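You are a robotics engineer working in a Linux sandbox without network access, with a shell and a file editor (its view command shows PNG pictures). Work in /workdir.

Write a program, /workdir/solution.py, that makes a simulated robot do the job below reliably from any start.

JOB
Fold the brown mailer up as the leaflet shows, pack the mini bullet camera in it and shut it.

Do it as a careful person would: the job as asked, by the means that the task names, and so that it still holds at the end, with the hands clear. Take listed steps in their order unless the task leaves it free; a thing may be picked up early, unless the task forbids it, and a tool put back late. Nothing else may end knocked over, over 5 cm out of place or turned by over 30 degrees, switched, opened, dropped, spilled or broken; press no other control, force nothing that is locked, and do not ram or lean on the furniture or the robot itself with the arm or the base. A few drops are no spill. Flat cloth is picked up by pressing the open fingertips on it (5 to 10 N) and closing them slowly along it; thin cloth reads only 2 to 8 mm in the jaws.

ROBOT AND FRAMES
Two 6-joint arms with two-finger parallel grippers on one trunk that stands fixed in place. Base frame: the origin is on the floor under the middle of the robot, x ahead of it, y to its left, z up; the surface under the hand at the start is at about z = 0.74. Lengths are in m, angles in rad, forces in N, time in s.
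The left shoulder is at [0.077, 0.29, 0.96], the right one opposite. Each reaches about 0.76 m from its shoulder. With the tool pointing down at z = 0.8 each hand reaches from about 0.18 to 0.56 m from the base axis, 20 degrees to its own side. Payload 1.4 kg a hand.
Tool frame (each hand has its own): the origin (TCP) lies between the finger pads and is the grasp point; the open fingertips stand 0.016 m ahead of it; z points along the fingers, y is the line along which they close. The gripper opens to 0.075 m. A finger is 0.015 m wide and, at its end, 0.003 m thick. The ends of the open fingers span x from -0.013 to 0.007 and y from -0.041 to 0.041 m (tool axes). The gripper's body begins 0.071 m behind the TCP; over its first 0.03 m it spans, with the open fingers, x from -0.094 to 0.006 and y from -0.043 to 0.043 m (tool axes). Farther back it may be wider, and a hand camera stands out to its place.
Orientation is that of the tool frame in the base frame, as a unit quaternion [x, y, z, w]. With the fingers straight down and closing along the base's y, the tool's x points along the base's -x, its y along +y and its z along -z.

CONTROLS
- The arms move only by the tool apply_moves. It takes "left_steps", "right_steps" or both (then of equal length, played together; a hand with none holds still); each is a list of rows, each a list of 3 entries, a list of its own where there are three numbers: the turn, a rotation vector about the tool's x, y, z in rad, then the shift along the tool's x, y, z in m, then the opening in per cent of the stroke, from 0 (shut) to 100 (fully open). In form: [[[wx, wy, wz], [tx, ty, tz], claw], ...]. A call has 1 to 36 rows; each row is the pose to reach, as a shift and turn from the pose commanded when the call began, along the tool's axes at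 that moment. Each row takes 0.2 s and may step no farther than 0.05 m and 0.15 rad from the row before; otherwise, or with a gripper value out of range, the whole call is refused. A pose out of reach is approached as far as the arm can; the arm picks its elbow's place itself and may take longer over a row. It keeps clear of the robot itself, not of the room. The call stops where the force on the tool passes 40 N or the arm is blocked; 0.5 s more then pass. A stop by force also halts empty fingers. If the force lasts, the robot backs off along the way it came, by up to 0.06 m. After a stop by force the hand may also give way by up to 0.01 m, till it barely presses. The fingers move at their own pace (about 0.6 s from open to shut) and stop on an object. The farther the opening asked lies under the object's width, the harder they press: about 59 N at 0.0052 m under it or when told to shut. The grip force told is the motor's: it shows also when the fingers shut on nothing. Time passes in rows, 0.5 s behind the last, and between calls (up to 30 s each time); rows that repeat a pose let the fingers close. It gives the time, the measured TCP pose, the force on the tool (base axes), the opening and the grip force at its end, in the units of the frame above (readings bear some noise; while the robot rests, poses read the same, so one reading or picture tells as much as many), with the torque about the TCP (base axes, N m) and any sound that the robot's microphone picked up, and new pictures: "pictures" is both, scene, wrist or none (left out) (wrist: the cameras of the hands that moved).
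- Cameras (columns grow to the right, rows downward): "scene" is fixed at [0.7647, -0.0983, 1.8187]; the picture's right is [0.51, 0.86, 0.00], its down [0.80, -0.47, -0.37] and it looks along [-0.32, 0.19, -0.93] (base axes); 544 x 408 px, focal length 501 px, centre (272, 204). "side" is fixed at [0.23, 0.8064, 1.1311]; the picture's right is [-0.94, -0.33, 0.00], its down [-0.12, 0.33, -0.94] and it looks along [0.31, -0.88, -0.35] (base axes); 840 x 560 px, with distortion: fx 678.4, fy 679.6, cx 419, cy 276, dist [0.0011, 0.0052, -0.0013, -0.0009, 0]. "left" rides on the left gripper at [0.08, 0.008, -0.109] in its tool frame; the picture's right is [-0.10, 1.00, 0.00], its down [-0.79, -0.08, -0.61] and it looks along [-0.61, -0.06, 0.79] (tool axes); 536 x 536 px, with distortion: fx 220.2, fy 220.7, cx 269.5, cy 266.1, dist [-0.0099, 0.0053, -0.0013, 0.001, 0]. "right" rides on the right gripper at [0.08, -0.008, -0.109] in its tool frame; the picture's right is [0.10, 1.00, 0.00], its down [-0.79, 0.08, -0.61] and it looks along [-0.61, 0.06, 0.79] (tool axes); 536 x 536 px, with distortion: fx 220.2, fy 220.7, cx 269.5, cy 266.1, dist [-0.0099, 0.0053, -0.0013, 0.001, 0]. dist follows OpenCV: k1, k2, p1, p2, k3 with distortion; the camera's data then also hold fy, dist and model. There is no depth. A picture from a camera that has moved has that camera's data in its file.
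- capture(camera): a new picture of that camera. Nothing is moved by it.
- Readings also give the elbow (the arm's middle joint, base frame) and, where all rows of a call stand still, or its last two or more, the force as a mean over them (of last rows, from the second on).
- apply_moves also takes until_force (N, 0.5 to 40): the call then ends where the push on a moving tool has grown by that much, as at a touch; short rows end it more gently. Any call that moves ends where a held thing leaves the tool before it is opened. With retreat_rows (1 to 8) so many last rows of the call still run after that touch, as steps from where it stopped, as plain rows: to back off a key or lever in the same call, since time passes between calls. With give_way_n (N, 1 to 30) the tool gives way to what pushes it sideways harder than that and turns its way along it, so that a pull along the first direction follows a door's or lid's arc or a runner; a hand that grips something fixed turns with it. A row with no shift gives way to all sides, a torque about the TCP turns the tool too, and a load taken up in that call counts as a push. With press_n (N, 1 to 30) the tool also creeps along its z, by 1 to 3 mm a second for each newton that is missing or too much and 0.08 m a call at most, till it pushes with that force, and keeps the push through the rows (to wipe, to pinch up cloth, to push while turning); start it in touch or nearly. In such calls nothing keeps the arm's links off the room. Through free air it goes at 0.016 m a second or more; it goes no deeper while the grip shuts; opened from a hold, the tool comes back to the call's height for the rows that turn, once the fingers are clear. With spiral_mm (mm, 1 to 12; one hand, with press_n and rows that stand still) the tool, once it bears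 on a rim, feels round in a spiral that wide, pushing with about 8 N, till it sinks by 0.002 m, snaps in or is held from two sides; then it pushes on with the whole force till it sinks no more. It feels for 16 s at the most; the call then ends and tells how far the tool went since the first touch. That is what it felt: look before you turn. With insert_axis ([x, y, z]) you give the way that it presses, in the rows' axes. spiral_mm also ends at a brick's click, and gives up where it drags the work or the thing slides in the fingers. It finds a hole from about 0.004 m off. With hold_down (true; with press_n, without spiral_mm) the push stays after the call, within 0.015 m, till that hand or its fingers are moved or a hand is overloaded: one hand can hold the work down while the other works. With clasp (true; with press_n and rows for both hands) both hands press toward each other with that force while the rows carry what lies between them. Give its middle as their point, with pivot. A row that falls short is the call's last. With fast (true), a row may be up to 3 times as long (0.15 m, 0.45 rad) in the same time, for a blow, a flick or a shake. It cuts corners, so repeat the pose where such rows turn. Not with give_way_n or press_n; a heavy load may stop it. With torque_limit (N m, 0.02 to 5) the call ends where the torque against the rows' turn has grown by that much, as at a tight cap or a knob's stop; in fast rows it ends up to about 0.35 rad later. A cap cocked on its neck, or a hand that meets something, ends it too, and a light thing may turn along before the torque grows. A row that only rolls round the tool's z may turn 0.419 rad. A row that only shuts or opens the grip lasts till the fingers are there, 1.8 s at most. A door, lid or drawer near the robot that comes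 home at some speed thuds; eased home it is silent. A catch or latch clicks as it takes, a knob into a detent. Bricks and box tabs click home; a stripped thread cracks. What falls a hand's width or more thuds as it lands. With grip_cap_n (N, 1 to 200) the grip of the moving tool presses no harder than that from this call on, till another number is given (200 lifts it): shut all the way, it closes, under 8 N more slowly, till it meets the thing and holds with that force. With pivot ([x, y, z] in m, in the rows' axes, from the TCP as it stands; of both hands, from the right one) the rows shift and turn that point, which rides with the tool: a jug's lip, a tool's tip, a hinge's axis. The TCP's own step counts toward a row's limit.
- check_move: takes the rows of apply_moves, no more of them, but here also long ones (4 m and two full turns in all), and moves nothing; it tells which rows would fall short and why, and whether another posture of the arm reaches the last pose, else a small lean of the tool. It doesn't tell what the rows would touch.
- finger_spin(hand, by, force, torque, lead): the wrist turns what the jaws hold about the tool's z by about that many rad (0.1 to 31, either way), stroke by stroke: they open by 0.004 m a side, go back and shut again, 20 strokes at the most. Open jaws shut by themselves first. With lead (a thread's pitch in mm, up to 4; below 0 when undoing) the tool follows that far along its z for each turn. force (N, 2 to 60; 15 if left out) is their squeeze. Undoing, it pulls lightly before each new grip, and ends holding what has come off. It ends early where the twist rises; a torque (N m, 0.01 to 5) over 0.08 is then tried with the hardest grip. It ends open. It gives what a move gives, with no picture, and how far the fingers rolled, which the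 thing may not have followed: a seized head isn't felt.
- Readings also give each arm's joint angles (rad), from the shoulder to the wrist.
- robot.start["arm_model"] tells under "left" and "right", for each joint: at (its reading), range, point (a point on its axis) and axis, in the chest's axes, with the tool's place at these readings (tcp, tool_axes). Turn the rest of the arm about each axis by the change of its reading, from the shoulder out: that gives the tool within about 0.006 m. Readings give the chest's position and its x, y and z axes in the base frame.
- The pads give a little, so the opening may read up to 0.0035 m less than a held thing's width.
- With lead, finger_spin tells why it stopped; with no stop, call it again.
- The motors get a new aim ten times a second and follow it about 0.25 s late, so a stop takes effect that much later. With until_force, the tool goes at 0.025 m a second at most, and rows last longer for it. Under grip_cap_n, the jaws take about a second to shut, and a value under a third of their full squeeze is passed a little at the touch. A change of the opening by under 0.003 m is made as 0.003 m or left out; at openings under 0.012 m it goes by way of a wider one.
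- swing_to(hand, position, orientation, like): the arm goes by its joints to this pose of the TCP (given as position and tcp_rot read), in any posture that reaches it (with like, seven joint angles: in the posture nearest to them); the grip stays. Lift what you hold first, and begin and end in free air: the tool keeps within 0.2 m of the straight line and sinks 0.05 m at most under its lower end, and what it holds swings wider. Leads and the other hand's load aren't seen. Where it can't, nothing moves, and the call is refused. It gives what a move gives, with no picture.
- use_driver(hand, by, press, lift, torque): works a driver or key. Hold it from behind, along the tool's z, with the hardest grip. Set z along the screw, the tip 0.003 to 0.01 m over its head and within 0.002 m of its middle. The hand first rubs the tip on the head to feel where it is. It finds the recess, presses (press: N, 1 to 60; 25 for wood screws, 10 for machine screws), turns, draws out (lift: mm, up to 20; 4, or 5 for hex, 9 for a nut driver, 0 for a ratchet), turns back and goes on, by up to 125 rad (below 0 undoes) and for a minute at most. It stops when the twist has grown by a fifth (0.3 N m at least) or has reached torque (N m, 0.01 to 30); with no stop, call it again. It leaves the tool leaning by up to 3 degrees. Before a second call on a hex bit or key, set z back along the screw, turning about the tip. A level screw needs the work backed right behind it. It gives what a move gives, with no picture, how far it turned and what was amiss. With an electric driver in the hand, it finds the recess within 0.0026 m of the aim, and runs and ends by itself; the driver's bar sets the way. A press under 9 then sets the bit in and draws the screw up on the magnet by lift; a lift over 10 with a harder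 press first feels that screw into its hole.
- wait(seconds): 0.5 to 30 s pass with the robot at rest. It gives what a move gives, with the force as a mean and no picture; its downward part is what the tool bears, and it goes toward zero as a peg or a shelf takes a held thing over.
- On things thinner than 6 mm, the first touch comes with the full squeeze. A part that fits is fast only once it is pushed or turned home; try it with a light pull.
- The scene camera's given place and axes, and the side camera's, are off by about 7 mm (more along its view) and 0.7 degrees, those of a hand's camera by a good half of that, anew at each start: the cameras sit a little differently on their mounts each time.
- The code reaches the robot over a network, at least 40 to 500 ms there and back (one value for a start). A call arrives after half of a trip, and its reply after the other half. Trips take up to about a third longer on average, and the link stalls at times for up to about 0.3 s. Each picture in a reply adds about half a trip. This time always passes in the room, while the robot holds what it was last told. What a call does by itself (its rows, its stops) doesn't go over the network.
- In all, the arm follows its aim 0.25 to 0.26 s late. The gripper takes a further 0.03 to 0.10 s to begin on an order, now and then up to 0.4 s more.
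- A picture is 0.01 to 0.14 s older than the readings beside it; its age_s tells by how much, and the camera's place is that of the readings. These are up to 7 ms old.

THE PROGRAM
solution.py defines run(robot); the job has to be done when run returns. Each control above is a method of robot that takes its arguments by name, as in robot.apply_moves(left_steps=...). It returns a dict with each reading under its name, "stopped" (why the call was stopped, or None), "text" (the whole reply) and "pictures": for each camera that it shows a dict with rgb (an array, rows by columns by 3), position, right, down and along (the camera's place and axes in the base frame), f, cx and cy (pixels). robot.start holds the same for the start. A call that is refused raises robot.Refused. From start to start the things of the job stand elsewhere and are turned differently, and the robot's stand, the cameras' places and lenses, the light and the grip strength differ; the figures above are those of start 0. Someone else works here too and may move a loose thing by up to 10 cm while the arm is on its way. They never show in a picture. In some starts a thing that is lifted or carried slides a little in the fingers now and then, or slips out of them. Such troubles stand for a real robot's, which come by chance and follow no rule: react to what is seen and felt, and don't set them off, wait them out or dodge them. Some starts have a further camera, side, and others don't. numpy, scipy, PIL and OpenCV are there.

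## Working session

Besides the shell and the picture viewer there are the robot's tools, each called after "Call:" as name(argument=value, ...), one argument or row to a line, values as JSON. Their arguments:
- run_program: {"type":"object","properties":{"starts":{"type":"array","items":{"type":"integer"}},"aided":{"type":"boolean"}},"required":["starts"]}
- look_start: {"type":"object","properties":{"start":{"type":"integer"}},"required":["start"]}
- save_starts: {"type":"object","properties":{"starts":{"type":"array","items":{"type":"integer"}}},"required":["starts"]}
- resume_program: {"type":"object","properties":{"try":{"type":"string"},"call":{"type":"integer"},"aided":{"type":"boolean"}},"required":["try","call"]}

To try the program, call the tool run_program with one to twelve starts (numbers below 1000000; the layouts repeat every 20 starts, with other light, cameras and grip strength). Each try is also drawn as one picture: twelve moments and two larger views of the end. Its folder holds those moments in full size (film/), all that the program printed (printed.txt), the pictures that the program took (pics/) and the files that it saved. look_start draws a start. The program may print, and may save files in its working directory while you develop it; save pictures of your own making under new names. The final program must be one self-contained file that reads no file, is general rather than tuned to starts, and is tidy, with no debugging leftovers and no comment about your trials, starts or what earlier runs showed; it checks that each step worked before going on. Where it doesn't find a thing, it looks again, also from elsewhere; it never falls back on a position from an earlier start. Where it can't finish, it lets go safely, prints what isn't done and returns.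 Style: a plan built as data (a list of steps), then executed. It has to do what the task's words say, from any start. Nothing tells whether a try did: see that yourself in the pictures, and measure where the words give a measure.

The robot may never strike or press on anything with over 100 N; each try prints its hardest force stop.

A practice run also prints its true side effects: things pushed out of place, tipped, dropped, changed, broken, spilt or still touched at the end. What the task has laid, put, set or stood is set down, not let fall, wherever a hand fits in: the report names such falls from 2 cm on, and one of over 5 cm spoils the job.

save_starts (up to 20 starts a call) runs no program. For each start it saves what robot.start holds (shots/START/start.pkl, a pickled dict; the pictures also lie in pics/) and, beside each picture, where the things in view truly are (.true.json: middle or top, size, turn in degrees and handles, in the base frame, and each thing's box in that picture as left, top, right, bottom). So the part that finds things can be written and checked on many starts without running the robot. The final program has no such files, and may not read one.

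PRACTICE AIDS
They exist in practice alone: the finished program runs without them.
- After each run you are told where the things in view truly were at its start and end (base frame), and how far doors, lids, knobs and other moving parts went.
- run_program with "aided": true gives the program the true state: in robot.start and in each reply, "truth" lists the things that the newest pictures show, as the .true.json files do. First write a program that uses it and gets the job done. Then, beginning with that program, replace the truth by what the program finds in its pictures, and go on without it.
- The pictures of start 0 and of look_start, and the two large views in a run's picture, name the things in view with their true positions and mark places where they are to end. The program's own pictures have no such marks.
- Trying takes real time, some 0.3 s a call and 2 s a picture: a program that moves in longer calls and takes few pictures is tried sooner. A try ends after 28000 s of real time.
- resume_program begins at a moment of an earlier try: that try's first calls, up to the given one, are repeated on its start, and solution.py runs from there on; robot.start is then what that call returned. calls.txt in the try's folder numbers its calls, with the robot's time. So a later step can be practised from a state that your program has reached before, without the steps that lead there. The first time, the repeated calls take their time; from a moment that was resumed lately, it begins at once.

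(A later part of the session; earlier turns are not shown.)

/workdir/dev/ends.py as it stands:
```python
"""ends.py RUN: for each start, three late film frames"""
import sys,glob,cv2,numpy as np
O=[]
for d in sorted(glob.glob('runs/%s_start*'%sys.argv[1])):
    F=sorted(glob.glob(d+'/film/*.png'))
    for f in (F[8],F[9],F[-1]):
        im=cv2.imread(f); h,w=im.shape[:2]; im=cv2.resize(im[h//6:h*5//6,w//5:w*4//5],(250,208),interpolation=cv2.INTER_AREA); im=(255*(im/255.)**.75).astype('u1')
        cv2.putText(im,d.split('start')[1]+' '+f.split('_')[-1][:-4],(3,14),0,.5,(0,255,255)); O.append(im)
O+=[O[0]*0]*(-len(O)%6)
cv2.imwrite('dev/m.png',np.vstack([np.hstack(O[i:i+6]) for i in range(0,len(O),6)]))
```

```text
truly, parts that move: brown mailer right inner wall turns from 90 (shut) to 0 (open) degrees: 0 at the start, 0 to 108.5 on the way, 86.4 at the end; brown mailer right wall top turns from 90 (shut) to 0 (open) degrees: 0 at the start, -0.1 to 98.1 on the way, 93.8 at the end; brown mailer right outer wall turns from 90 (shut) to 0 (open) degrees: -0 at the start, -0 to 90.4 on the way, 89.6 at the end; brown mailer right front ear turns from 90 (shut) to 0 (open) degrees: -0 at the start, -52.8 to 152.2 on the way, 89.5 at the end; brown mailer right back ear turns from 90 (shut) to 0 (open) degrees: 0 at the start, -0.1 to 158.5 on the way, 89.5 at the end; brown mailer front wall turns from 90 (shut) to 0 (open) degrees: 0 at the start, 0 to 153.8 on the way, 89.2 at the end; brown mailer left front ear turns from 90 (shut) to 0 (open) degrees: -0 at the start, -52.8 to 156.6 on the way, 89.5 at the end; brown mailer left outer wall turns from 90 (shut) to 0 (open) degrees: -0 at the start, -2.1 to 90.4 on the way, 89.6 at the end

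start 133: the program ran to its end; ended at 933 s after 635 calls; force stops 0; side effects: none; picture: runs/106_start133/film.png
truly, at the start (base frame, m): brown mailer middle [0.249, 0.291, 0.741], turned -107.0 degrees; mini bullet camera middle [0.435, -0.058, 0.761], turned -66.0 degrees; brown mailer inside top [0.253, 0.29, 0.743], turned -107.0 degrees; brown mailer left wall top middle [0.295, 0.439, 0.741], turned to 0.0 degrees (shut 90.0, open 0.0); brown mailer left outer wall middle [0.285, 0.408, 0.741], turned to -0.0 degrees (shut 90.0, open 0.0); brown mailer left inner wall middle [0.304, 0.47, 0.741], turned to 0.0 degrees (shut 90.0, open 0.0); brown mailer left front ear middle [0.205, 0.424, 0.741], turned to -0.0 degrees (shut 90.0, open 0.0); brown mailer left back ear middle [0.361, 0.376, 0.741], turned to 0.0 degrees (shut 90.0, open 0.0); brown mailer right inner wall middle [0.194, 0.113, 0.741], turned to 0.0 degrees (shut 90.0, open 0.0); brown mailer right back ear middle [0.293, 0.159, 0.741], turned to 0.0 degrees (shut 90.0, open 0.0); brown mailer right wall top middle [0.203, 0.143, 0.741], turned to 0.0 degrees (shut 90.0, open 0.0); brown mailer right lid wing middle [0.376, 0.144, 0.741], turned to 0.0 degrees (shut 90.0, open 0.0); brown mailer front wall middle [0.17, 0.316, 0.741], turned to 0.0 degrees (shut 90.0, open 0.0); brown mailer right outer wall middle [0.213, 0.174, 0.741], turned to -0.0 degrees (shut 90.0, open 0.0); brown mailer back wall middle [0.329, 0.267, 0.741], turned to -0.0 degrees (shut 90.0, open 0.0); brown mailer left lid wing middle [0.437, 0.341, 0.741], turned to 0.0 degrees (shut 90.0, open 0.0)
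truly, at the end (base frame, m): brown mailer left wall top middle [0.415, 0.115, 0.8], turned to 85.8 degrees (shut 90.0, open 0.0); brown mailer left outer wall middle [0.415, 0.119, 0.771], turned to 89.5 degrees (shut 90.0, open 0.0); brown mailer left inner wall middle [0.416, 0.112, 0.772], turned to 93.4 degrees (shut 90.0, open 0.0); brown mailer left lid wing middle [0.416, 0.108, 0.776], turned to 89.0 degrees (shut 90.0, open 0.0); brown mailer right wall top middle [0.42, -0.065, 0.799], turned to 92.9 degrees (shut 90.0, open 0.0); brown mailer right outer wall middle [0.421, -0.068, 0.771], turned to 89.5 degrees (shut 90.0, open 0.0); brown mailer right inner wall middle [0.42, -0.061, 0.771], turned to 86.4 degrees (shut 90.0, open 0.0); brown mailer right lid wing middle [0.421, -0.057, 0.776], turned to 88.9 degrees (shut 90.0, open 0.0); brown mailer lid middle [0.418, 0.025, 0.797], turned to 91.3 degrees (shut 90.0, open 0.0); mailer leaflet middle [0.671, 0.266, 0.873], turned -95.0 degrees; brown mailer front wall middle [0.364, 0.024, 0.77], turned to 89.2 degrees (shut 90.0, open 0.0); brown mailer back wall middle [0.471, 0.027, 0.771], turned to 91.2 degrees (shut 90.0, open 0.0)
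truly, parts that move: brown mailer left wall top turns from 90 (shut) to 0 (open) degrees: 0 at the start, 0 to 97.8 on the way, 85.8 at the end; brown mailer left outer wall turns from 90 (shut) to 0 (open) degrees: -0 at the start, -2.4 to 90.4 on the way, 89.5 at the end; brown mailer left inner wall turns from 90 (shut) to 0 (open) degrees: 0 at the start, 0 to 110.5 on the way, 93.4 at the end; brown mailer left front ear turns from 90 (shut) to 0 (open) degrees: -0 at the start, -34 to 157.4 on the way, 89.5 at the end; brown mailer left back ear turns from 90 (shut) to 0 (open) degrees: 0 at the start, 0 to 156.3 on the way, 89.5 at the end; brown mailer right inner wall turns from 90 (shut) to 0 (open) degrees: 0 at the start, 0 to 102.5 on the way, 86.4 at the end; brown mailer right back ear turns from 90 (shut) to 0 (open) degrees: 0 at the start, -0.2 to 156 on the way, 89.5 at the end; brown mailer right wall top turns from 90 (shut) to 0 (open) degrees: 0 at the start, 0 to 94 on the way, 92.9 at the end

start 134: the program ran to its end; ended at 1005 s after 660 calls; force stops 0; side effects: none; picture: runs/106_start134/film.png
truly, at the start (base frame, m): brown mailer middle [0.415, 0.076, 0.741], turned -124.0 degrees; mini bullet camera middle [0.545, -0.183, 0.761], turned -25.0 degrees; brown mailer inside top [0.419, 0.074, 0.743], turned -124.0 degrees; brown mailer front wall middle [0.347, 0.122, 0.741], turned to 0.0 degrees (shut 90.0, open 0.0); brown mailer left front ear middle [0.411, 0.216, 0.741], turned to -0.0 degrees (shut 90.0, open 0.0); brown mailer left outer wall middle [0.484, 0.178, 0.741], turned to -0.0 degrees (shut 90.0, open 0.0); brown mailer left wall top middle [0.502, 0.205, 0.741], turned to 0.0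 degrees (shut 90.0, open 0.0); brown mailer right front ear middle [0.284, 0.027, 0.741], turned to -0.0 degrees (shut 90.0, open 0.0); brown mailer left inner wall middle [0.52, 0.231, 0.741], turned to 0.0 degrees (shut 90.0, open 0.0); brown mailer back wall middle [0.484, 0.03, 0.741], turned to -0.0 degrees (shut 90.0, open 0.0); brown mailer right outer wall middle [0.347, -0.025, 0.741], turned to -0.0 degrees (shut 90.0, open 0.0); brown mailer left back ear middle [0.546, 0.125, 0.741], turned to 0.0 degrees (shut 90.0, open 0.0); brown mailer right wall top middle [0.329, -0.052, 0.741], turned to 0.0 degrees (shut 90.0, open 0.0); brown mailer right back ear middle [0.42, -0.064, 0.741], turned to 0.0 degrees (shut 90.0, open 0.0); brown mailer right inner wall middle [0.311, -0.079, 0.741], turned to 0.0 degrees (shut 90.0, open 0.0); brown mailer lid middle [0.552, -0.016, 0.741], turned to -0.0 degrees (shut 90.0, open 0.0)
truly, at the end (base frame, m): brown mailer left wall top middle [0.397, 0.108, 0.8], turned to 82.8 degrees (shut 90.0, open 0.0); brown mailer left outer wall middle [0.397, 0.111, 0.771], turned to 89.6 degrees (shut 90.0, open 0.0); brown mailer left inner wall middle [0.397, 0.104, 0.772], turned to 96.5 degrees (shut 90.0, open 0.0); brown mailer left lid wing middle [0.398, 0.1, 0.776], turned to 89.0 degrees (shut 90.0, open 0.0); brown mailer right wall top middle [0.407, -0.072, 0.799], turned to 93.9 degrees (shut 90.0, open 0.0); brown mailer right outer wall middle [0.407, -0.076, 0.771], turned to 89.6 degrees (shut 90.0, open 0.0); brown mailer right inner wall middle [0.406, -0.069, 0.771], turned to 86.4 degrees (shut 90.0, open 0.0); brown mailer right lid wing middle [0.407, -0.065, 0.776], turned to 87.8 degrees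 (shut 90.0, open 0.0); brown mailer lid middle [0.402, 0.018, 0.797], turned to 91.2 degrees (shut 90.0, open 0.0); brown mailer front wall middle [0.347, 0.015, 0.77], turned to 89.2 degrees (shut 90.0, open 0.0); brown mailer back wall middle [0.455, 0.021, 0.771], turned to 91.2 degrees (shut 90.0, open 0.0)
truly, parts that move: brown mailer front wall turns from 90 (shut) to 0 (open) degrees: 0 at the start, 0 to 156.1 on the way, 89.2 at the end; brown mailer left front ear turns from 90 (shut) to 0 (open) degrees: -0 at the start, -62 to 155.3 on the way, 89.5 at the end; brown mailer left outer wall turns from 90 (shut) to 0 (open) degrees: -0 at the start, -1.8 to 90 on the way, 89.6 at the end; brown mailer left wall top turns from 90 (shut) to 0 (open) degrees: 0 at the start, 0 to 97.9 on the way, 82.8 at the end; brown mailer right front ear turns from 90 (shut) to 0 (open) degrees: -0 at the start, -62 to 156.8 on the way, 89.5 at the end; brown mailer left inner wall turns from 90 (shut) to 0 (open) degrees: 0 at the start, 0 to 110.8 on the way, 96.5 at the end; brown mailer back wall turns from 90 (shut) to 0 (open) degrees: -0 at the start, -0.1 to 129.4 on the way, 91.2 at the end; brown mailer right outer wall turns from 90 (shut) to 0 (open) degrees: -0 at the start, -0 to 90.4 on the way, 89.6 at the end

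start 135: the program ran to its end; ended at 942 s after 713 calls; force stops 0; side effects: none; picture: runs/106_start135/film.png
truly, at the start (base frame, m): brown mailer middle [0.379, 0.108, 0.741], turned -125.0 degrees; mini bullet camera middle [0.467, -0.154, 0.761], turned -105.0 degrees; brown mailer inside top [0.383, 0.106, 0.743], turned -125.0 degrees; brown mailer left front ear middle [0.379, 0.248, 0.741], turned to -0.0 degrees (shut 90.0, open 0.0); brown mailer front wall middle [0.312, 0.156, 0.741], turned to 0.0 degrees (shut 90.0, open 0.0); brown mailer left outer wall middle [0.45, 0.208, 0.741], turned to -0.0 degrees (shut 90.0, open 0.0); brown mailer left wall top middle [0.469, 0.235, 0.741], turned to 0.0 degrees (shut 90.0, open 0.0); brown mailer left inner wall middle [0.488, 0.26, 0.741], turned to 0.0 degrees (shut 90.0, open 0.0); brown mailer right front ear middle [0.247, 0.063, 0.741], turned to -0.0 degrees (shut 90.0, open 0.0); brown mailer left back ear middle [0.512, 0.154, 0.741], turned to 0.0 degrees (shut 90.0, open 0.0); brown mailer back wall middle [0.447, 0.06, 0.741], turned to -0.0 degrees (shut 90.0, open 0.0); brown mailer right outer wall middle [0.308, 0.009, 0.741], turned to -0.0 degrees (shut 90.0, open 0.0); brown mailer right wall top middle [0.289, -0.018, 0.741], turned to 0.0 degrees (shut 90.0, open 0.0); brown mailer right back ear middle [0.38, -0.031, 0.741], turned to 0.0 degrees (shut 90.0, open 0.0); brown mailer right inner wall middle [0.271, -0.044, 0.741], turned to 0.0 degrees (shut 90.0, open 0.0); brown mailer left lid wing middle [0.574, 0.097, 0.741], turned to 0.0 degrees (shut 90.0, open 0.0)
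truly, at the end (base frame, m): brown mailer middle [0.413, 0.016, 0.741], turned -91.0 degrees; brown mailer left wall top middle [0.415, 0.106, 0.8], turned to 83.0 degrees (shut 90.0, open 0.0); brown mailer left front ear middle [0.384, 0.107, 0.769], turned to 89.5 degrees (shut 90.0, open 0.0); brown mailer left outer wall middle [0.415, 0.11, 0.771], turned to 89.6 degrees (shut 90.0, open 0.0); brown mailer left inner wall middle [0.415, 0.103, 0.772], turned to 96.2 degrees (shut 90.0, open 0.0); brown mailer left lid wing middle [0.415, 0.099, 0.776], turned to 89.0 degrees (shut 90.0, open 0.0); brown mailer right wall top middle [0.411, -0.074, 0.799], turned to 93.4 degrees (shut 90.0, open 0.0); brown mailer right outer wall middle [0.411, -0.077, 0.771], turned to 89.6 degrees (shut 90.0, open 0.0); brown mailer right inner wall middle [0.411, -0.07, 0.771], turned to 86.4 degrees (shut 90.0, open 0.0); brown mailer right lid wing middle [0.412, -0.066, 0.776], turned to 88.4 degrees (shut 90.0, open 0.0); brown mailer lid middle [0.413, 0.016, 0.797], turned to 91.3 degrees (shut 90.0, open 0.0); brown mailer front wall middle [0.359, 0.017, 0.77], turned to 89.2 degrees (shut 90.0, open 0.0); brown mailer tuck flap middle [0.362, 0.017, 0.769], turned to 88.8 degrees (shut 90.0, open 0.0); brown mailer back wall middle [0.466, 0.015, 0.771], turned to 91.2 degrees (shut 90.0, open 0.0); mailer leaflet middle [0.746, 0.101, 0.873], turned -88.0 degrees
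truly, parts that move: brown mailer left front ear turns from 90 (shut) to 0 (open) degrees: -0 at the start, -45.2 to 153.4 on the way, 89.5 at the end; brown mailer front wall turns from 90 (shut) to 0 (open) degrees: 0 at the start, 0 to 151.3 on the way, 89.2 at the end; brown mailer left outer wall turns from 90 (shut) to 0 (open) degrees: -0 at the start, -1.9 to 90.2 on the way, 89.6 at the end; brown mailer left wall top turns from 90 (shut) to 0 (open) degrees: 0 at the start, 0 to 97.6 on the way, 83 at the end; brown mailer left inner wall turns from 90 (shut) to 0 (open) degrees: 0 at the start, 0 to 110.2 on the way, 96.2 at the end; brown mailer right front ear turns from 90 (shut) to 0 (open) degrees: -0 at the start, -45.2 to 158.7 on the way, 89.5 at the end; brown mailer left back ear turns from 90 (shut) to 0 (open) degrees: 0 at the start, 0 to 153.8 on the way, 89.5 at the end; brown mailer back wall turns from 90 (shut) to 0 (open) degrees: -0 at the start, -0.1 to 129.6 on the way, 91.2 at the end

start 136: the program ran to its end; ended at 1264 s after 701 calls; force stops 1, the hardest at 40 N; side effects: none; picture: runs/106_start136/film.png
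truly, at the start (base frame, m): brown mailer middle [0.341, 0.141, 0.741], turned -102.0 degrees; mini bullet camera middle [0.511, -0.097, 0.761], turned -53.0 degrees; brown mailer inside top [0.345, 0.14, 0.743], turned -102.0 degrees; brown mailer left outer wall middle [0.367, 0.261, 0.741], turned to -0.0 degrees (shut 90.0, open 0.0); brown mailer left front ear middle [0.285, 0.27, 0.741], turned to -0.0 degrees (shut 90.0, open 0.0); brown mailer front wall middle [0.26, 0.159, 0.741], turned to 0.0 degrees (shut 90.0, open 0.0); brown mailer left wall top middle [0.374, 0.292, 0.741], turned to 0.0 degrees (shut 90.0, open 0.0); brown mailer left back ear middle [0.445, 0.235, 0.741], turned to 0.0 degrees (shut 90.0, open 0.0); brown mailer back wall middle [0.422, 0.123, 0.741], turned to -0.0 degrees (shut 90.0, open 0.0); brown mailer left inner wall middle [0.381, 0.323, 0.741], turned to 0.0 degrees (shut 90.0, open 0.0); brown mailer left lid wing middle [0.524, 0.206, 0.741], turned to 0.0 degrees (shut 90.0, open 0.0); brown mailer right outer wall middle [0.314, 0.022, 0.741], turned to -0.0 degrees (shut 90.0, open 0.0); brown mailer lid middle [0.501, 0.106, 0.741], turned to -0.0 degrees (shut 90.0, open 0.0); brown mailer right front ear middle [0.236, 0.048, 0.741], turned to -0.0 degrees (shut 90.0, open 0.0); brown mailer right back ear middle [0.396, 0.013, 0.741], turned to 0.0 degrees (shut 90.0, open 0.0); brown mailer right wall top middle [0.307, -0.01, 0.741], turned to 0.0 degrees (shut 90.0, open 0.0)
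truly, at the end (base frame, m): brown mailer left wall top middle [0.427, 0.102, 0.8], turned to 86.0 degrees (shut 90.0, open 0.0); brown mailer left outer wall middle [0.427, 0.105, 0.771], turned to 89.5 degrees (shut 90.0, open 0.0); brown mailer left inner wall middle [0.427, 0.098, 0.771], turned to 93.2 degrees (shut 90.0, open 0.0); brown mailer left lid wing middle [0.427, 0.094, 0.776], turned to 89.0 degrees (shut 90.0, open 0.0); brown mailer right wall top middle [0.424, -0.079, 0.799], turned to 92.8 degrees (shut 90.0, open 0.0); brown mailer right outer wall middle [0.424, -0.082, 0.771], turned to 89.5 degrees (shut 90.0, open 0.0); brown mailer right inner wall middle [0.424, -0.075, 0.771], turned to 86.5 degrees (shut 90.0, open 0.0); brown mailer right lid wing middle [0.425, -0.071, 0.776], turned to 89.8 degrees (shut 90.0, open 0.0); brown mailer lid middle [0.426, 0.011, 0.797], turned to 91.3 degrees (shut 90.0, open 0.0); brown mailer front wall middle [0.371, 0.012, 0.77], turned to 89.2 degrees (shut 90.0, open 0.0); brown mailer back wall middle [0.479, 0.011, 0.771], turned to 91.2 degrees (shut 90.0, open 0.0); mailer leaflet middle [0.785, 0.211, 0.873], turned -105.0 degrees
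truly, parts that move: brown mailer left outer wall turns from 90 (shut) to 0 (open) degrees: -0 at the start, -2.1 to 90.3 on the way, 89.5 at the end; brown mailer left front ear turns from 90 (shut) to 0 (open) degrees: -0 at the start, -29 to 152.4 on the way, 89.5 at the end; brown mailer front wall turns from 90 (shut) to 0 (open) degrees: 0 at the start, 0 to 147.4 on the way, 89.2 at the end; brown mailer left wall top turns from 90 (shut) to 0 (open) degrees: 0 at the start, 0 to 95.6 on the way, 86 at the end; brown mailer left back ear turns from 90 (shut) to 0 (open) degrees: 0 at the start, 0 to 156.9 on the way, 89.5 at the end; brown mailer back wall turns from 90 (shut) to 0 (open) degrees: -0 at the start, -0.1 to 129.8 on the way, 91.2 at the end; brown mailer left inner wall turns from 90 (shut) to 0 (open) degrees: 0 at the start, 0 to 102.5 on the way, 93.2 at the end; brown mailer left lid wing turns from 90 (shut) to 0 (open) degrees: 0 at the start, -14.4 to 163.2 on the way, 89 at the end

start 137: the program ran to its end; ended at 953 s after 692 calls; force stops 1, the hardest at 40 N; side effects: none; picture: runs/106_start137/film.png
truly, at the start (base frame, m): brown mailer middle [0.399, 0.14, 0.741], turned -55.0 degrees; mini bullet camera middle [0.576, -0.187, 0.761], turned -74.0 degrees; brown mailer inside top [0.402, 0.143, 0.743], turned -55.0 degrees; brown mailer left outer wall middle [0.327, 0.24, 0.741], turned to -0.0 degrees (shut 90.0, open 0.0); brown mailer left wall top middle [0.309, 0.266, 0.741], turned to 0.0 degrees (shut 90.0, open 0.0); brown mailer left inner wall middle [0.29, 0.292, 0.741], turned to 0.0 degrees (shut 90.0, open 0.0); brown mailer left front ear middle [0.266, 0.185, 0.741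], turned to -0.0 degrees (shut 90.0, open 0.0); brown mailer left back ear middle [0.399, 0.28, 0.741], turned to 0.0 degrees (shut 90.0, open 0.0); brown mailer front wall middle [0.331, 0.092, 0.741], turned to 0.0 degrees (shut 90.0, open 0.0); brown mailer back wall middle [0.466, 0.189, 0.741], turned to -0.0 degrees (shut 90.0, open 0.0); brown mailer left lid wing middle [0.473, 0.32, 0.741], turned to 0.0 degrees (shut 90.0, open 0.0); brown mailer lid middle [0.532, 0.236, 0.741], turned to -0.0 degrees (shut 90.0, open 0.0); brown mailer right outer wall middle [0.47, 0.041, 0.741], turned to -0.0 degrees (shut 90.0, open 0.0); brown mailer right front ear middle [0.398, 0.0, 0.741], turned to -0.0 degrees (shut 90.0, open 0.0); brown mailer right back ear middle [0.531, 0.095, 0.741], turned to 0.0 degrees (shut 90.0, open 0.0); brown mailer right wall top middle [0.488, 0.014, 0.741], turned to 0.0 degrees (shut 90.0, open 0.0)
truly, at the end (base frame, m): brown mailer left wall top middle [0.414, 0.103, 0.8], turned to 82.0 degrees (shut 90.0, open 0.0); brown mailer left outer wall middle [0.415, 0.106, 0.771], turned to 89.6 degrees (shut 90.0, open 0.0); brown mailer left inner wall middle [0.414, 0.099, 0.772], turned to 97.3 degrees (shut 90.0, open 0.0); brown mailer left lid wing middle [0.415, 0.095, 0.776], turned to 89.0 degrees (shut 90.0, open 0.0); brown mailer right wall top middle [0.41, -0.077, 0.799], turned to 93.0 degrees (shut 90.0, open 0.0); brown mailer right outer wall middle [0.41, -0.08, 0.771], turned to 89.5 degrees (shut 90.0, open 0.0); brown mailer right inner wall middle [0.41, -0.073, 0.771], turned to 86.3 degrees (shut 90.0, open 0.0); brown mailer right lid wing middle [0.411, -0.069, 0.776], turned to 88.9 degrees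 (shut 90.0, open 0.0); brown mailer lid middle [0.413, 0.013, 0.797], turned to 91.0 degrees (shut 90.0, open 0.0); brown mailer front wall middle [0.358, 0.014, 0.77], turned to 89.2 degrees (shut 90.0, open 0.0); brown mailer back wall middle [0.466, 0.012, 0.771], turned to 91.2 degrees (shut 90.0, open 0.0)
truly, parts that move: brown mailer left outer wall turns from 90 (shut) to 0 (open) degrees: -0 at the start, -2.1 to 90.4 on the way, 89.6 at the end; brown mailer left wall top turns from 90 (shut) to 0 (open) degrees: 0 at the start, 0 to 97.5 on the way, 82 at the end; brown mailer left inner wall turns from 90 (shut) to 0 (open) degrees: 0 at the start, 0 to 110.7 on the way, 97.3 at the end; brown mailer left front ear turns from 90 (shut) to 0 (open) degrees: -0 at the start, -35.3 to 154.2 on the way, 89.5 at the end; brown mailer left back ear turns from 90 (shut) to 0 (open) degrees: 0 at the start, 0 to 154.4 on the way, 89.5 at the end; brown mailer front wall turns from 90 (shut) to 0 (open) degrees: 0 at the start, 0 to 148.8 on the way, 89.2 at the end; brown mailer back wall turns from 90 (shut) to 0 (open) degrees: -0 at the start, -0 to 129.2 on the way, 91.2 at the end; brown mailer left lid wing turns from 90 (shut) to 0 (open) degrees: 0 at the start, -15.1 to 163.9 on the way, 89 at the end

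start 138: the program ran to its end; ended at 1030 s after 658 calls; force stops 0; side effects: none; picture: runs/106_start138/film.png
truly, at the start (base frame, m): brown mailer middle [0.321, 0.131, 0.741], turned -60.0 degrees; mini bullet camera middle [0.376, -0.156, 0.761], turned -177.0 degrees; brown mailer inside top [0.324, 0.133, 0.743], turned -60.0 degrees; brown mailer left back ear middle [0.335, 0.27, 0.741], turned to 0.0 degrees (shut 90.0, open 0.0); brown mailer left outer wall middle [0.26, 0.237, 0.741], turned to -0.0 degrees (shut 90.0, open 0.0); brown mailer left wall top middle [0.244, 0.265, 0.741], turned to 0.0 degrees (shut 90.0, open 0.0); brown mailer left inner wall middle [0.228, 0.293, 0.741], turned to 0.0 degrees (shut 90.0, open 0.0); brown mailer back wall middle [0.393, 0.172, 0.741], turned to -0.0 degrees (shut 90.0, open 0.0); brown mailer left lid wing middle [0.413, 0.302, 0.741], turned to 0.0 degrees (shut 90.0, open 0.0); brown mailer left front ear middle [0.194, 0.189, 0.741], turned to -0.0 degrees (shut 90.0, open 0.0); brown mailer lid middle [0.464, 0.212, 0.741], turned to -0.0 degrees (shut 90.0, open 0.0); brown mailer front wall middle [0.249, 0.09, 0.741], turned to 0.0 degrees (shut 90.0, open 0.0); brown mailer tuck flap middle [0.531, 0.251, 0.741], turned to -0.0 degrees (shut 90.0, open 0.0); brown mailer right back ear middle [0.448, 0.072, 0.741], turned to 0.0 degrees (shut 90.0, open 0.0); brown mailer right outer wall middle [0.382, 0.024, 0.741], turned to -0.0 degrees (shut 90.0, open 0.0); brown mailer right lid wing middle [0.515, 0.123, 0.741], turned to 0.0 degrees (shut 90.0, open 0.0)
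truly, at the end (base frame, m): brown mailer left wall top middle [0.429, 0.101, 0.8], turned to 85.5 degrees (shut 90.0, open 0.0); brown mailer left outer wall middle [0.429, 0.104, 0.771], turned to 89.5 degrees (shut 90.0, open 0.0); brown mailer left inner wall middle [0.428, 0.097, 0.772], turned to 93.8 degrees (shut 90.0, open 0.0); brown mailer left lid wing middle [0.429, 0.093, 0.776], turned to 89.0 degrees (shut 90.0, open 0.0); brown mailer right wall top middle [0.411, -0.078, 0.8], turned to 84.0 degrees (shut 90.0, open 0.0); brown mailer right outer wall middle [0.411, -0.082, 0.771], turned to 89.5 degrees (shut 90.0, open 0.0); brown mailer right inner wall middle [0.411, -0.075, 0.772], turned to 95.3 degrees (shut 90.0, open 0.0); brown mailer right lid wing middle [0.412, -0.071, 0.776], turned to 89.0 degrees (shut 90.0, open 0.0); brown mailer lid middle [0.42, 0.011, 0.797], turned to 91.3 degrees (shut 90.0, open 0.0); brown mailer front wall middle [0.366, 0.017, 0.77], turned to 89.2 degrees (shut 90.0, open 0.0); brown mailer tuck flap middle [0.369, 0.016, 0.769], turned to 88.3 degrees (shut 90.0, open 0.0); brown mailer back wall middle [0.473, 0.006, 0.771], turned to 91.2 degrees (shut 90.0, open 0.0); mailer leaflet middle [0.697, 0.076, 0.873], turned -93.0 degrees
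truly, parts that move: brown mailer left back ear turns from 90 (shut) to 0 (open) degrees: 0 at the start, 0 to 155.4 on the way, 89.5 at the end; brown mailer left outer wall turns from 90 (shut) to 0 (open) degrees: -0 at the start, -1.5 to 90.3 on the way, 89.5 at the end; brown mailer left wall top turns from 90 (shut) to 0 (open) degrees: 0 at the start, 0 to 93.1 on the way, 85.5 at the end; brown mailer left inner wall turns from 90 (shut) to 0 (open) degrees: 0 at the start, 0 to 109.1 on the way, 93.8 at the end; brown mailer back wall turns from 90 (shut) to 0 (open) degrees: -0 at the start, -0 to 129.8 on the way, 91.2 at the end; brown mailer left lid wing turns from 90 (shut) to 0 (open) degrees: 0 at the start, -13.9 to 162.1 on the way, 89 at the end; brown mailer left front ear turns from 90 (shut) to 0 (open) degrees: -0 at the start, -34.4 to 157.2 on the way, 89.5 at the end; brown mailer lid turns from 90 (shut) to 0 (open) degrees: -0 at the start, -17.4 to 91.3 on the way, 91.3 at the end

start 139: the program ran to its end; ended at 1132 s after 673 calls; force stops 1, the hardest at 40 N; side effects: none; picture: runs/106_start139/film.png
truly, at the start (base frame, m): brown mailer middle [0.349, 0.166, 0.741], turned -85.0 degrees; mini bullet camera middle [0.472, -0.114, 0.761], turned -95.0 degrees; brown mailer inside top [0.353, 0.166, 0.743], turned -85.0 degrees; brown mailer left front ear middle [0.257, 0.271, 0.741], turned to -0.0 degrees (shut 90.0, open 0.0); brown mailer left outer wall middle [0.337, 0.287, 0.741], turned to -0.0 degrees (shut 90.0, open 0.0); brown mailer left wall top middle [0.334, 0.32, 0.741], turned to 0.0 degrees (shut 90.0, open 0.0); brown mailer left inner wall middle [0.331, 0.351, 0.741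], turned to 0.0 degrees (shut 90.0, open 0.0); brown mailer front wall middle [0.266, 0.158, 0.741], turned to 0.0 degrees (shut 90.0, open 0.0); brown mailer left back ear middle [0.419, 0.286, 0.741], turned to 0.0 degrees (shut 90.0, open 0.0); brown mailer back wall middle [0.431, 0.173, 0.741], turned to -0.0 degrees (shut 90.0, open 0.0); brown mailer left lid wing middle [0.503, 0.284, 0.741], turned to 0.0 degrees (shut 90.0, open 0.0); brown mailer right front ear middle [0.278, 0.045, 0.741], turned to -0.0 degrees (shut 90.0, open 0.0); brown mailer right outer wall middle [0.36, 0.044, 0.741], turned to -0.0 degrees (shut 90.0, open 0.0); brown mailer lid middle [0.512, 0.181, 0.741], turned to -0.0 degrees (shut 90.0, open 0.0); brown mailer right back ear middle [0.441, 0.06, 0.741], turned to 0.0 degrees (shut 90.0, open 0.0); brown mailer right wall top middle [0.363, 0.011, 0.741], turned to 0.0 degrees (shut 90.0, open 0.0)
truly, at the end (base frame, m): brown mailer left wall top middle [0.428, 0.103, 0.8], turned to 83.1 degrees (shut 90.0, open 0.0); brown mailer left outer wall middle [0.428, 0.106, 0.771], turned to 89.6 degrees (shut 90.0, open 0.0); brown mailer left inner wall middle [0.428, 0.099, 0.772], turned to 96.2 degrees (shut 90.0, open 0.0); brown mailer left lid wing middle [0.429, 0.095, 0.776], turned to 89.0 degrees (shut 90.0, open 0.0); brown mailer right wall top middle [0.43, -0.077, 0.799], turned to 93.1 degrees (shut 90.0, open 0.0); brown mailer right outer wall middle [0.43, -0.081, 0.771], turned to 89.5 degrees (shut 90.0, open 0.0); brown mailer right inner wall middle [0.43, -0.074, 0.771], turned to 86.4 degrees (shut 90.0, open 0.0); brown mailer right lid wing middle [0.431, -0.07, 0.776], turned to 88.8 degrees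 (shut 90.0, open 0.0); brown mailer lid middle [0.429, 0.013, 0.797], turned to 91.3 degrees (shut 90.0, open 0.0); brown mailer front wall middle [0.375, 0.012, 0.77], turned to 89.3 degrees (shut 90.0, open 0.0); brown mailer back wall middle [0.482, 0.013, 0.771], turned to 91.2 degrees (shut 90.0, open 0.0)
truly, parts that move: brown mailer left front ear turns from 90 (shut) to 0 (open) degrees: -0 at the start, -30 to 157.1 on the way, 89.5 at the end; brown mailer left outer wall turns from 90 (shut) to 0 (open) degrees: -0 at the start, -2 to 90.3 on the way, 89.6 at the end; brown mailer left wall top turns from 90 (shut) to 0 (open) degrees: 0 at the start, 0 to 97.6 on the way, 83.1 at the end; brown mailer left inner wall turns from 90 (shut) to 0 (open) degrees: 0 at the start, 0 to 110.5 on the way, 96.2 at the end; brown mailer front wall turns from 90 (shut) to 0 (open) degrees: 0 at the start, 0 to 147.6 on the way, 89.3 at the end; brown mailer left back ear turns from 90 (shut) to 0 (open) degrees: 0 at the start, 0 to 154.8 on the way, 89.5 at the end; brown mailer back wall turns from 90 (shut) to 0 (open) degrees: -0 at the start, -0 to 129.6 on the way, 91.2 at the end; brown mailer left lid wing turns from 90 (shut) to 0 (open) degrees: 0 at the start, -16.3 to 161.6 on the way, 89 at the end
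```

```bash
cd /workdir && cmp solution.py dev/final_v2.py && echo same && python3 dev/ends.py 106 && wc solution.py && grep -n -i -E "start [0-9]|trial|debug|earlier run|open\(|pickle|imwrite|np\.save|truth" solution.py | head
```

```text
same
 1792 10677 90265 solution.py
```

View /workdir/dev/m.png

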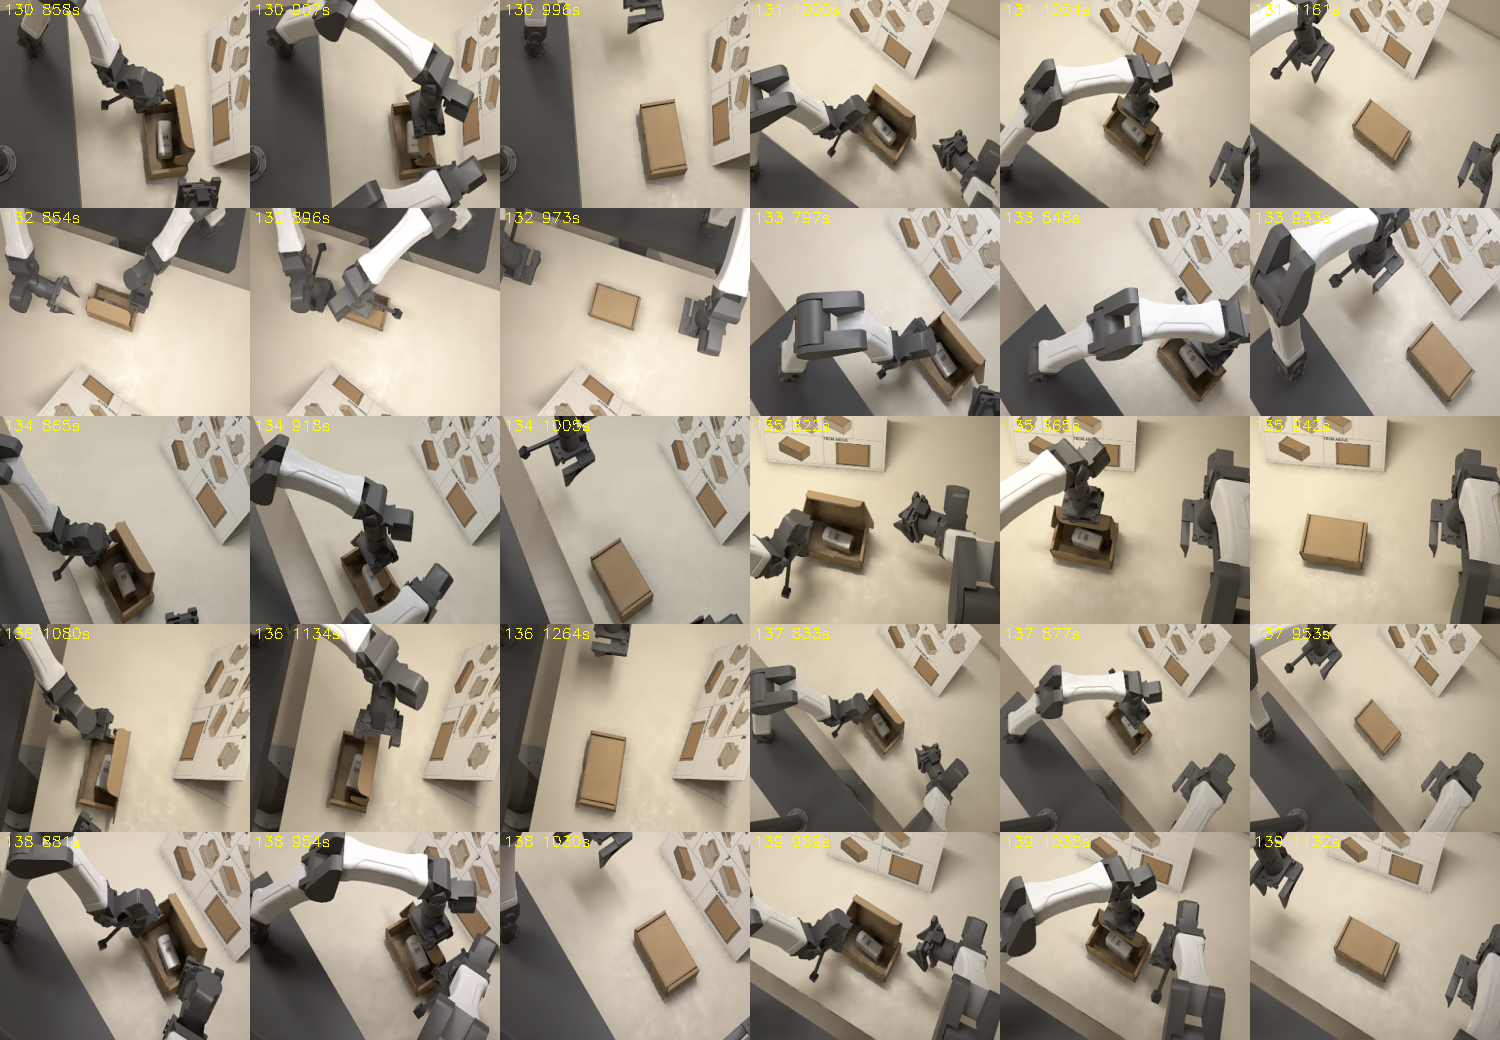

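```bash
cd /workdir && cat dev/ends.py; ls; ls -d */106* 2>/dev/null | head -20
```

```text
"""ends.py RUN: for each start, three late film frames"""
import sys,glob,cv2,numpy as np
O=[]
for d in sorted(glob.glob('runs/%s_start*'%sys.argv[1])):
    F=sorted(glob.glob(d+'/film/*.png'))
    for f in (F[8],F[9],F[-1]):
        im=cv2.imread(f); h,w=im.shape[:2]; im=cv2.resize(im[h//6:h*5//6,w//5:w*4//5],(250,208),interpolation=cv2.INTER_AREA); im=(255*(im/255.)**.75).astype('u1')
        cv2.putText(im,d.split('start')[1]+' '+f.split('_')[-1][:-4],(3,14),0,.5,(0,255,255)); O.append(im)
O+=[O[0]*0]*(-len(O)%6)
cv2.imwrite('dev/m.png',np.vstack([np.hstack(O[i:i+6]) for i in range(0,len(O),6)]))
__pycache__
dev
pics
runs
shots
solution.py
src
start0
runs/106_start130
runs/106_start131
runs/106_start132
runs/106_start133
runs/106_start134
runs/106_start135
runs/106_start136
runs/106_start137
runs/106_start138
runs/106_start139
```

```bash
cd /workdir && ls runs/106_start132 runs/106_start132/film; tail -n 15 runs/106_start132/printed.txt; python3 - <<'E'
import glob,cv2,numpy as np
F=sorted(glob.glob('runs/106_start132/film/*.png'))
O=[]
for f in F[5:]:
    im=cv2.imread(f); O.append(cv2.putText(cv2.resize(im,(544,408)),f.split('/')[-1],(3,16),0,.6,(0,255,255)))
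O+=[O[0]*0]*(-len(O)%3)
cv2.imwrite('dev/m132.png',np.vstack([np.hstack(O[i:i+3]) for i in range(0,len(O),3)]))
E
ls runs/106_start132/pics | tail -n 40
```

```text
runs/106_start132:
calls.txt
film
film.png
pics
printed.txt
solution.py

runs/106_start132/film:
00_0s.png
01_142s.png
02_352s.png
03_463s.png
04_600s.png
05_660s.png
06_735s.png
07_793s.png
08_854s.png
09_896s.png
10_948s.png
11_973s.png
626_right.json
626_right.png
628_scene.json
628_scene.png
629_side.json
629_side.png
630_right.json
630_right.png
635_scene.json
635_scene.png
636_side.json
636_side.png
637_left.json
637_left.png
655_scene.json
655_scene.png
656_side.json
656_side.png
657_left.json
657_left.png
658_right.json
658_right.png
667_scene.json
667_scene.png
668_side.json
668_side.png
669_left.json
669_left.png
672_scene.json
672_scene.png
673_side.json
673_side.png
674_left.json
674_left.png
679_scene.json
679_scene.png
680_side.json
680_side.png
681_left.json
681_left.png
```

View /workdir/dev/m132.png

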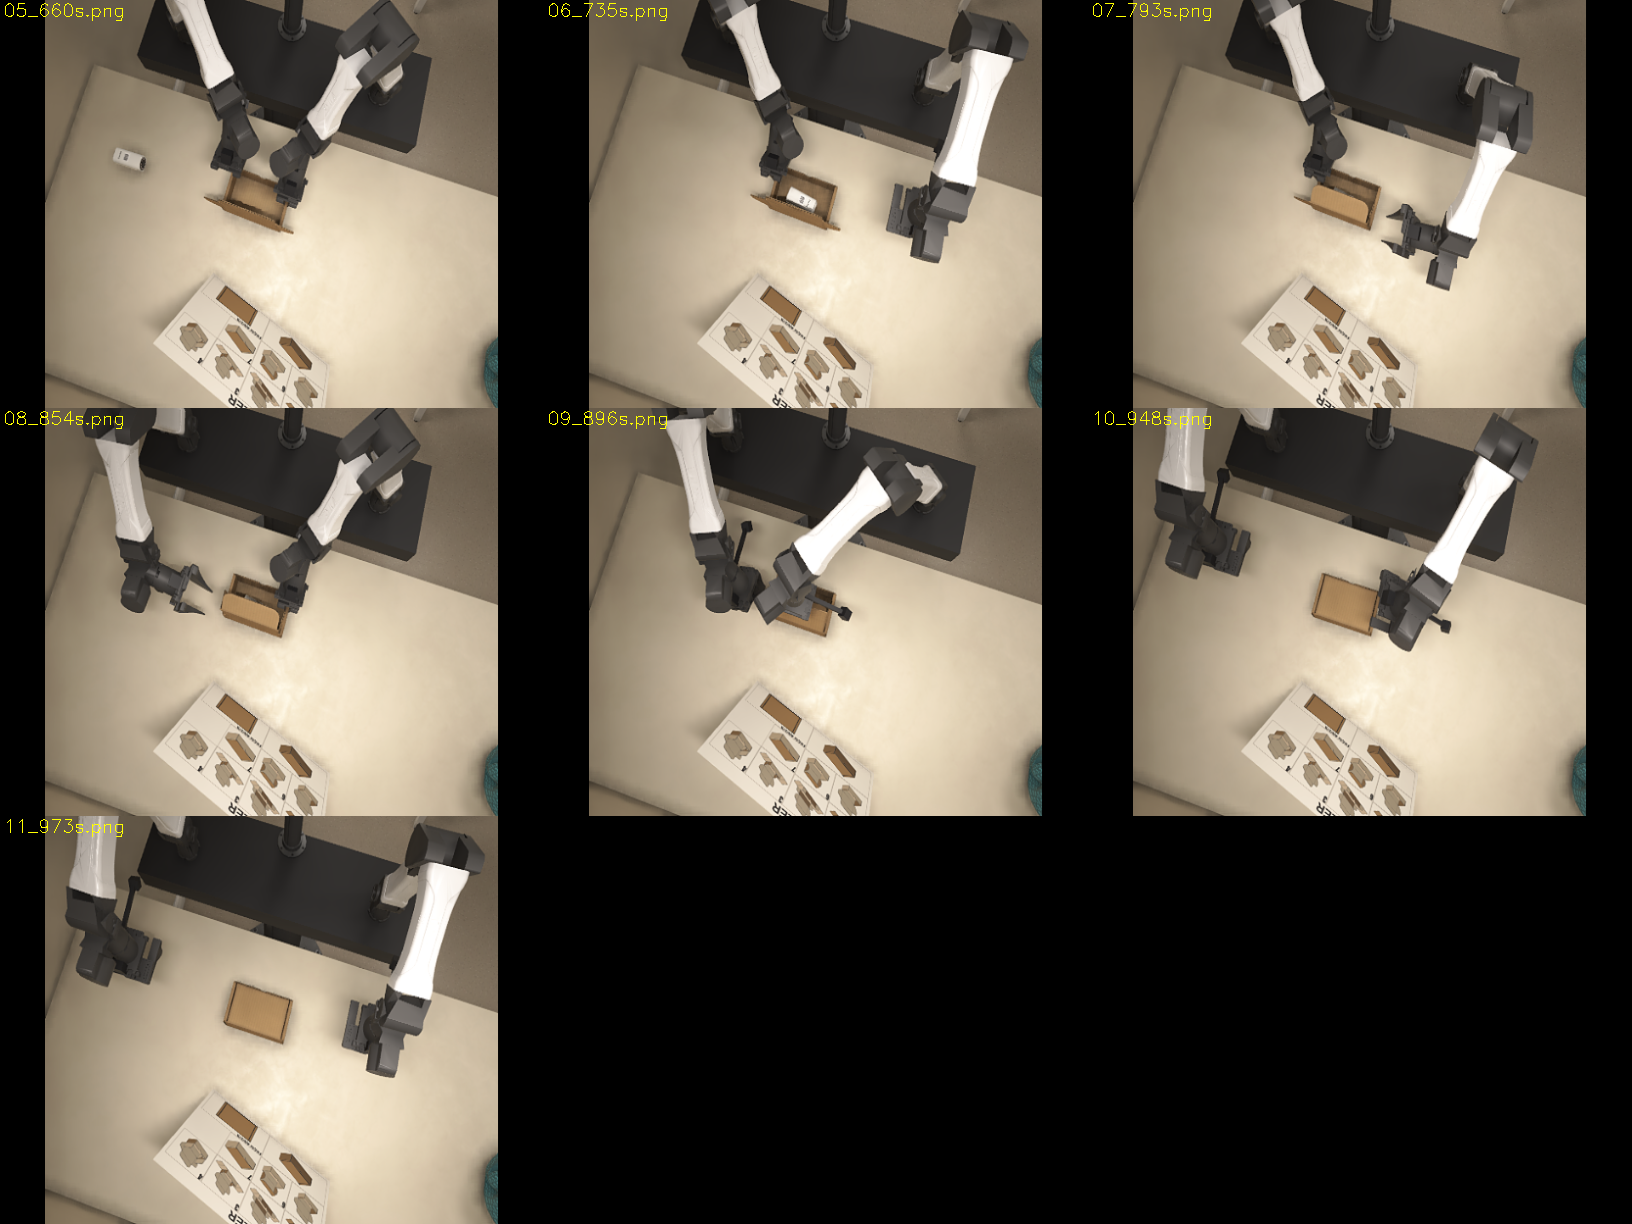

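```bash
cd /workdir && for d in runs/105_start* runs/106_start*; do cmp -s solution.py $d/solution.py && echo -n "ok " || echo -n "DIFF:$d "; done; echo; python3 -m py_compile solution.py && echo compiles; cat runs/105_start*/printed.txt runs/106_start*/printed.txt | sort | uniq -c; grep -n -E "^(import|from) " solution.py
```

```text
ok ok ok ok ok ok ok ok ok ok ok ok ok ok ok ok ok ok ok ok 
compiles
      1 pack the bullet camera: the bullet camera is not between the fingers
      1 set the bullet camera aside: the bullet camera is not between the fingers
6:import re
7:from contextlib import suppress
8:from dataclasses import dataclass, field, replace
9:from functools import partial
10:from itertools import product
12:import cv2
13:import numpy as np
14:from scipy.spatial.transform import Rotation
```

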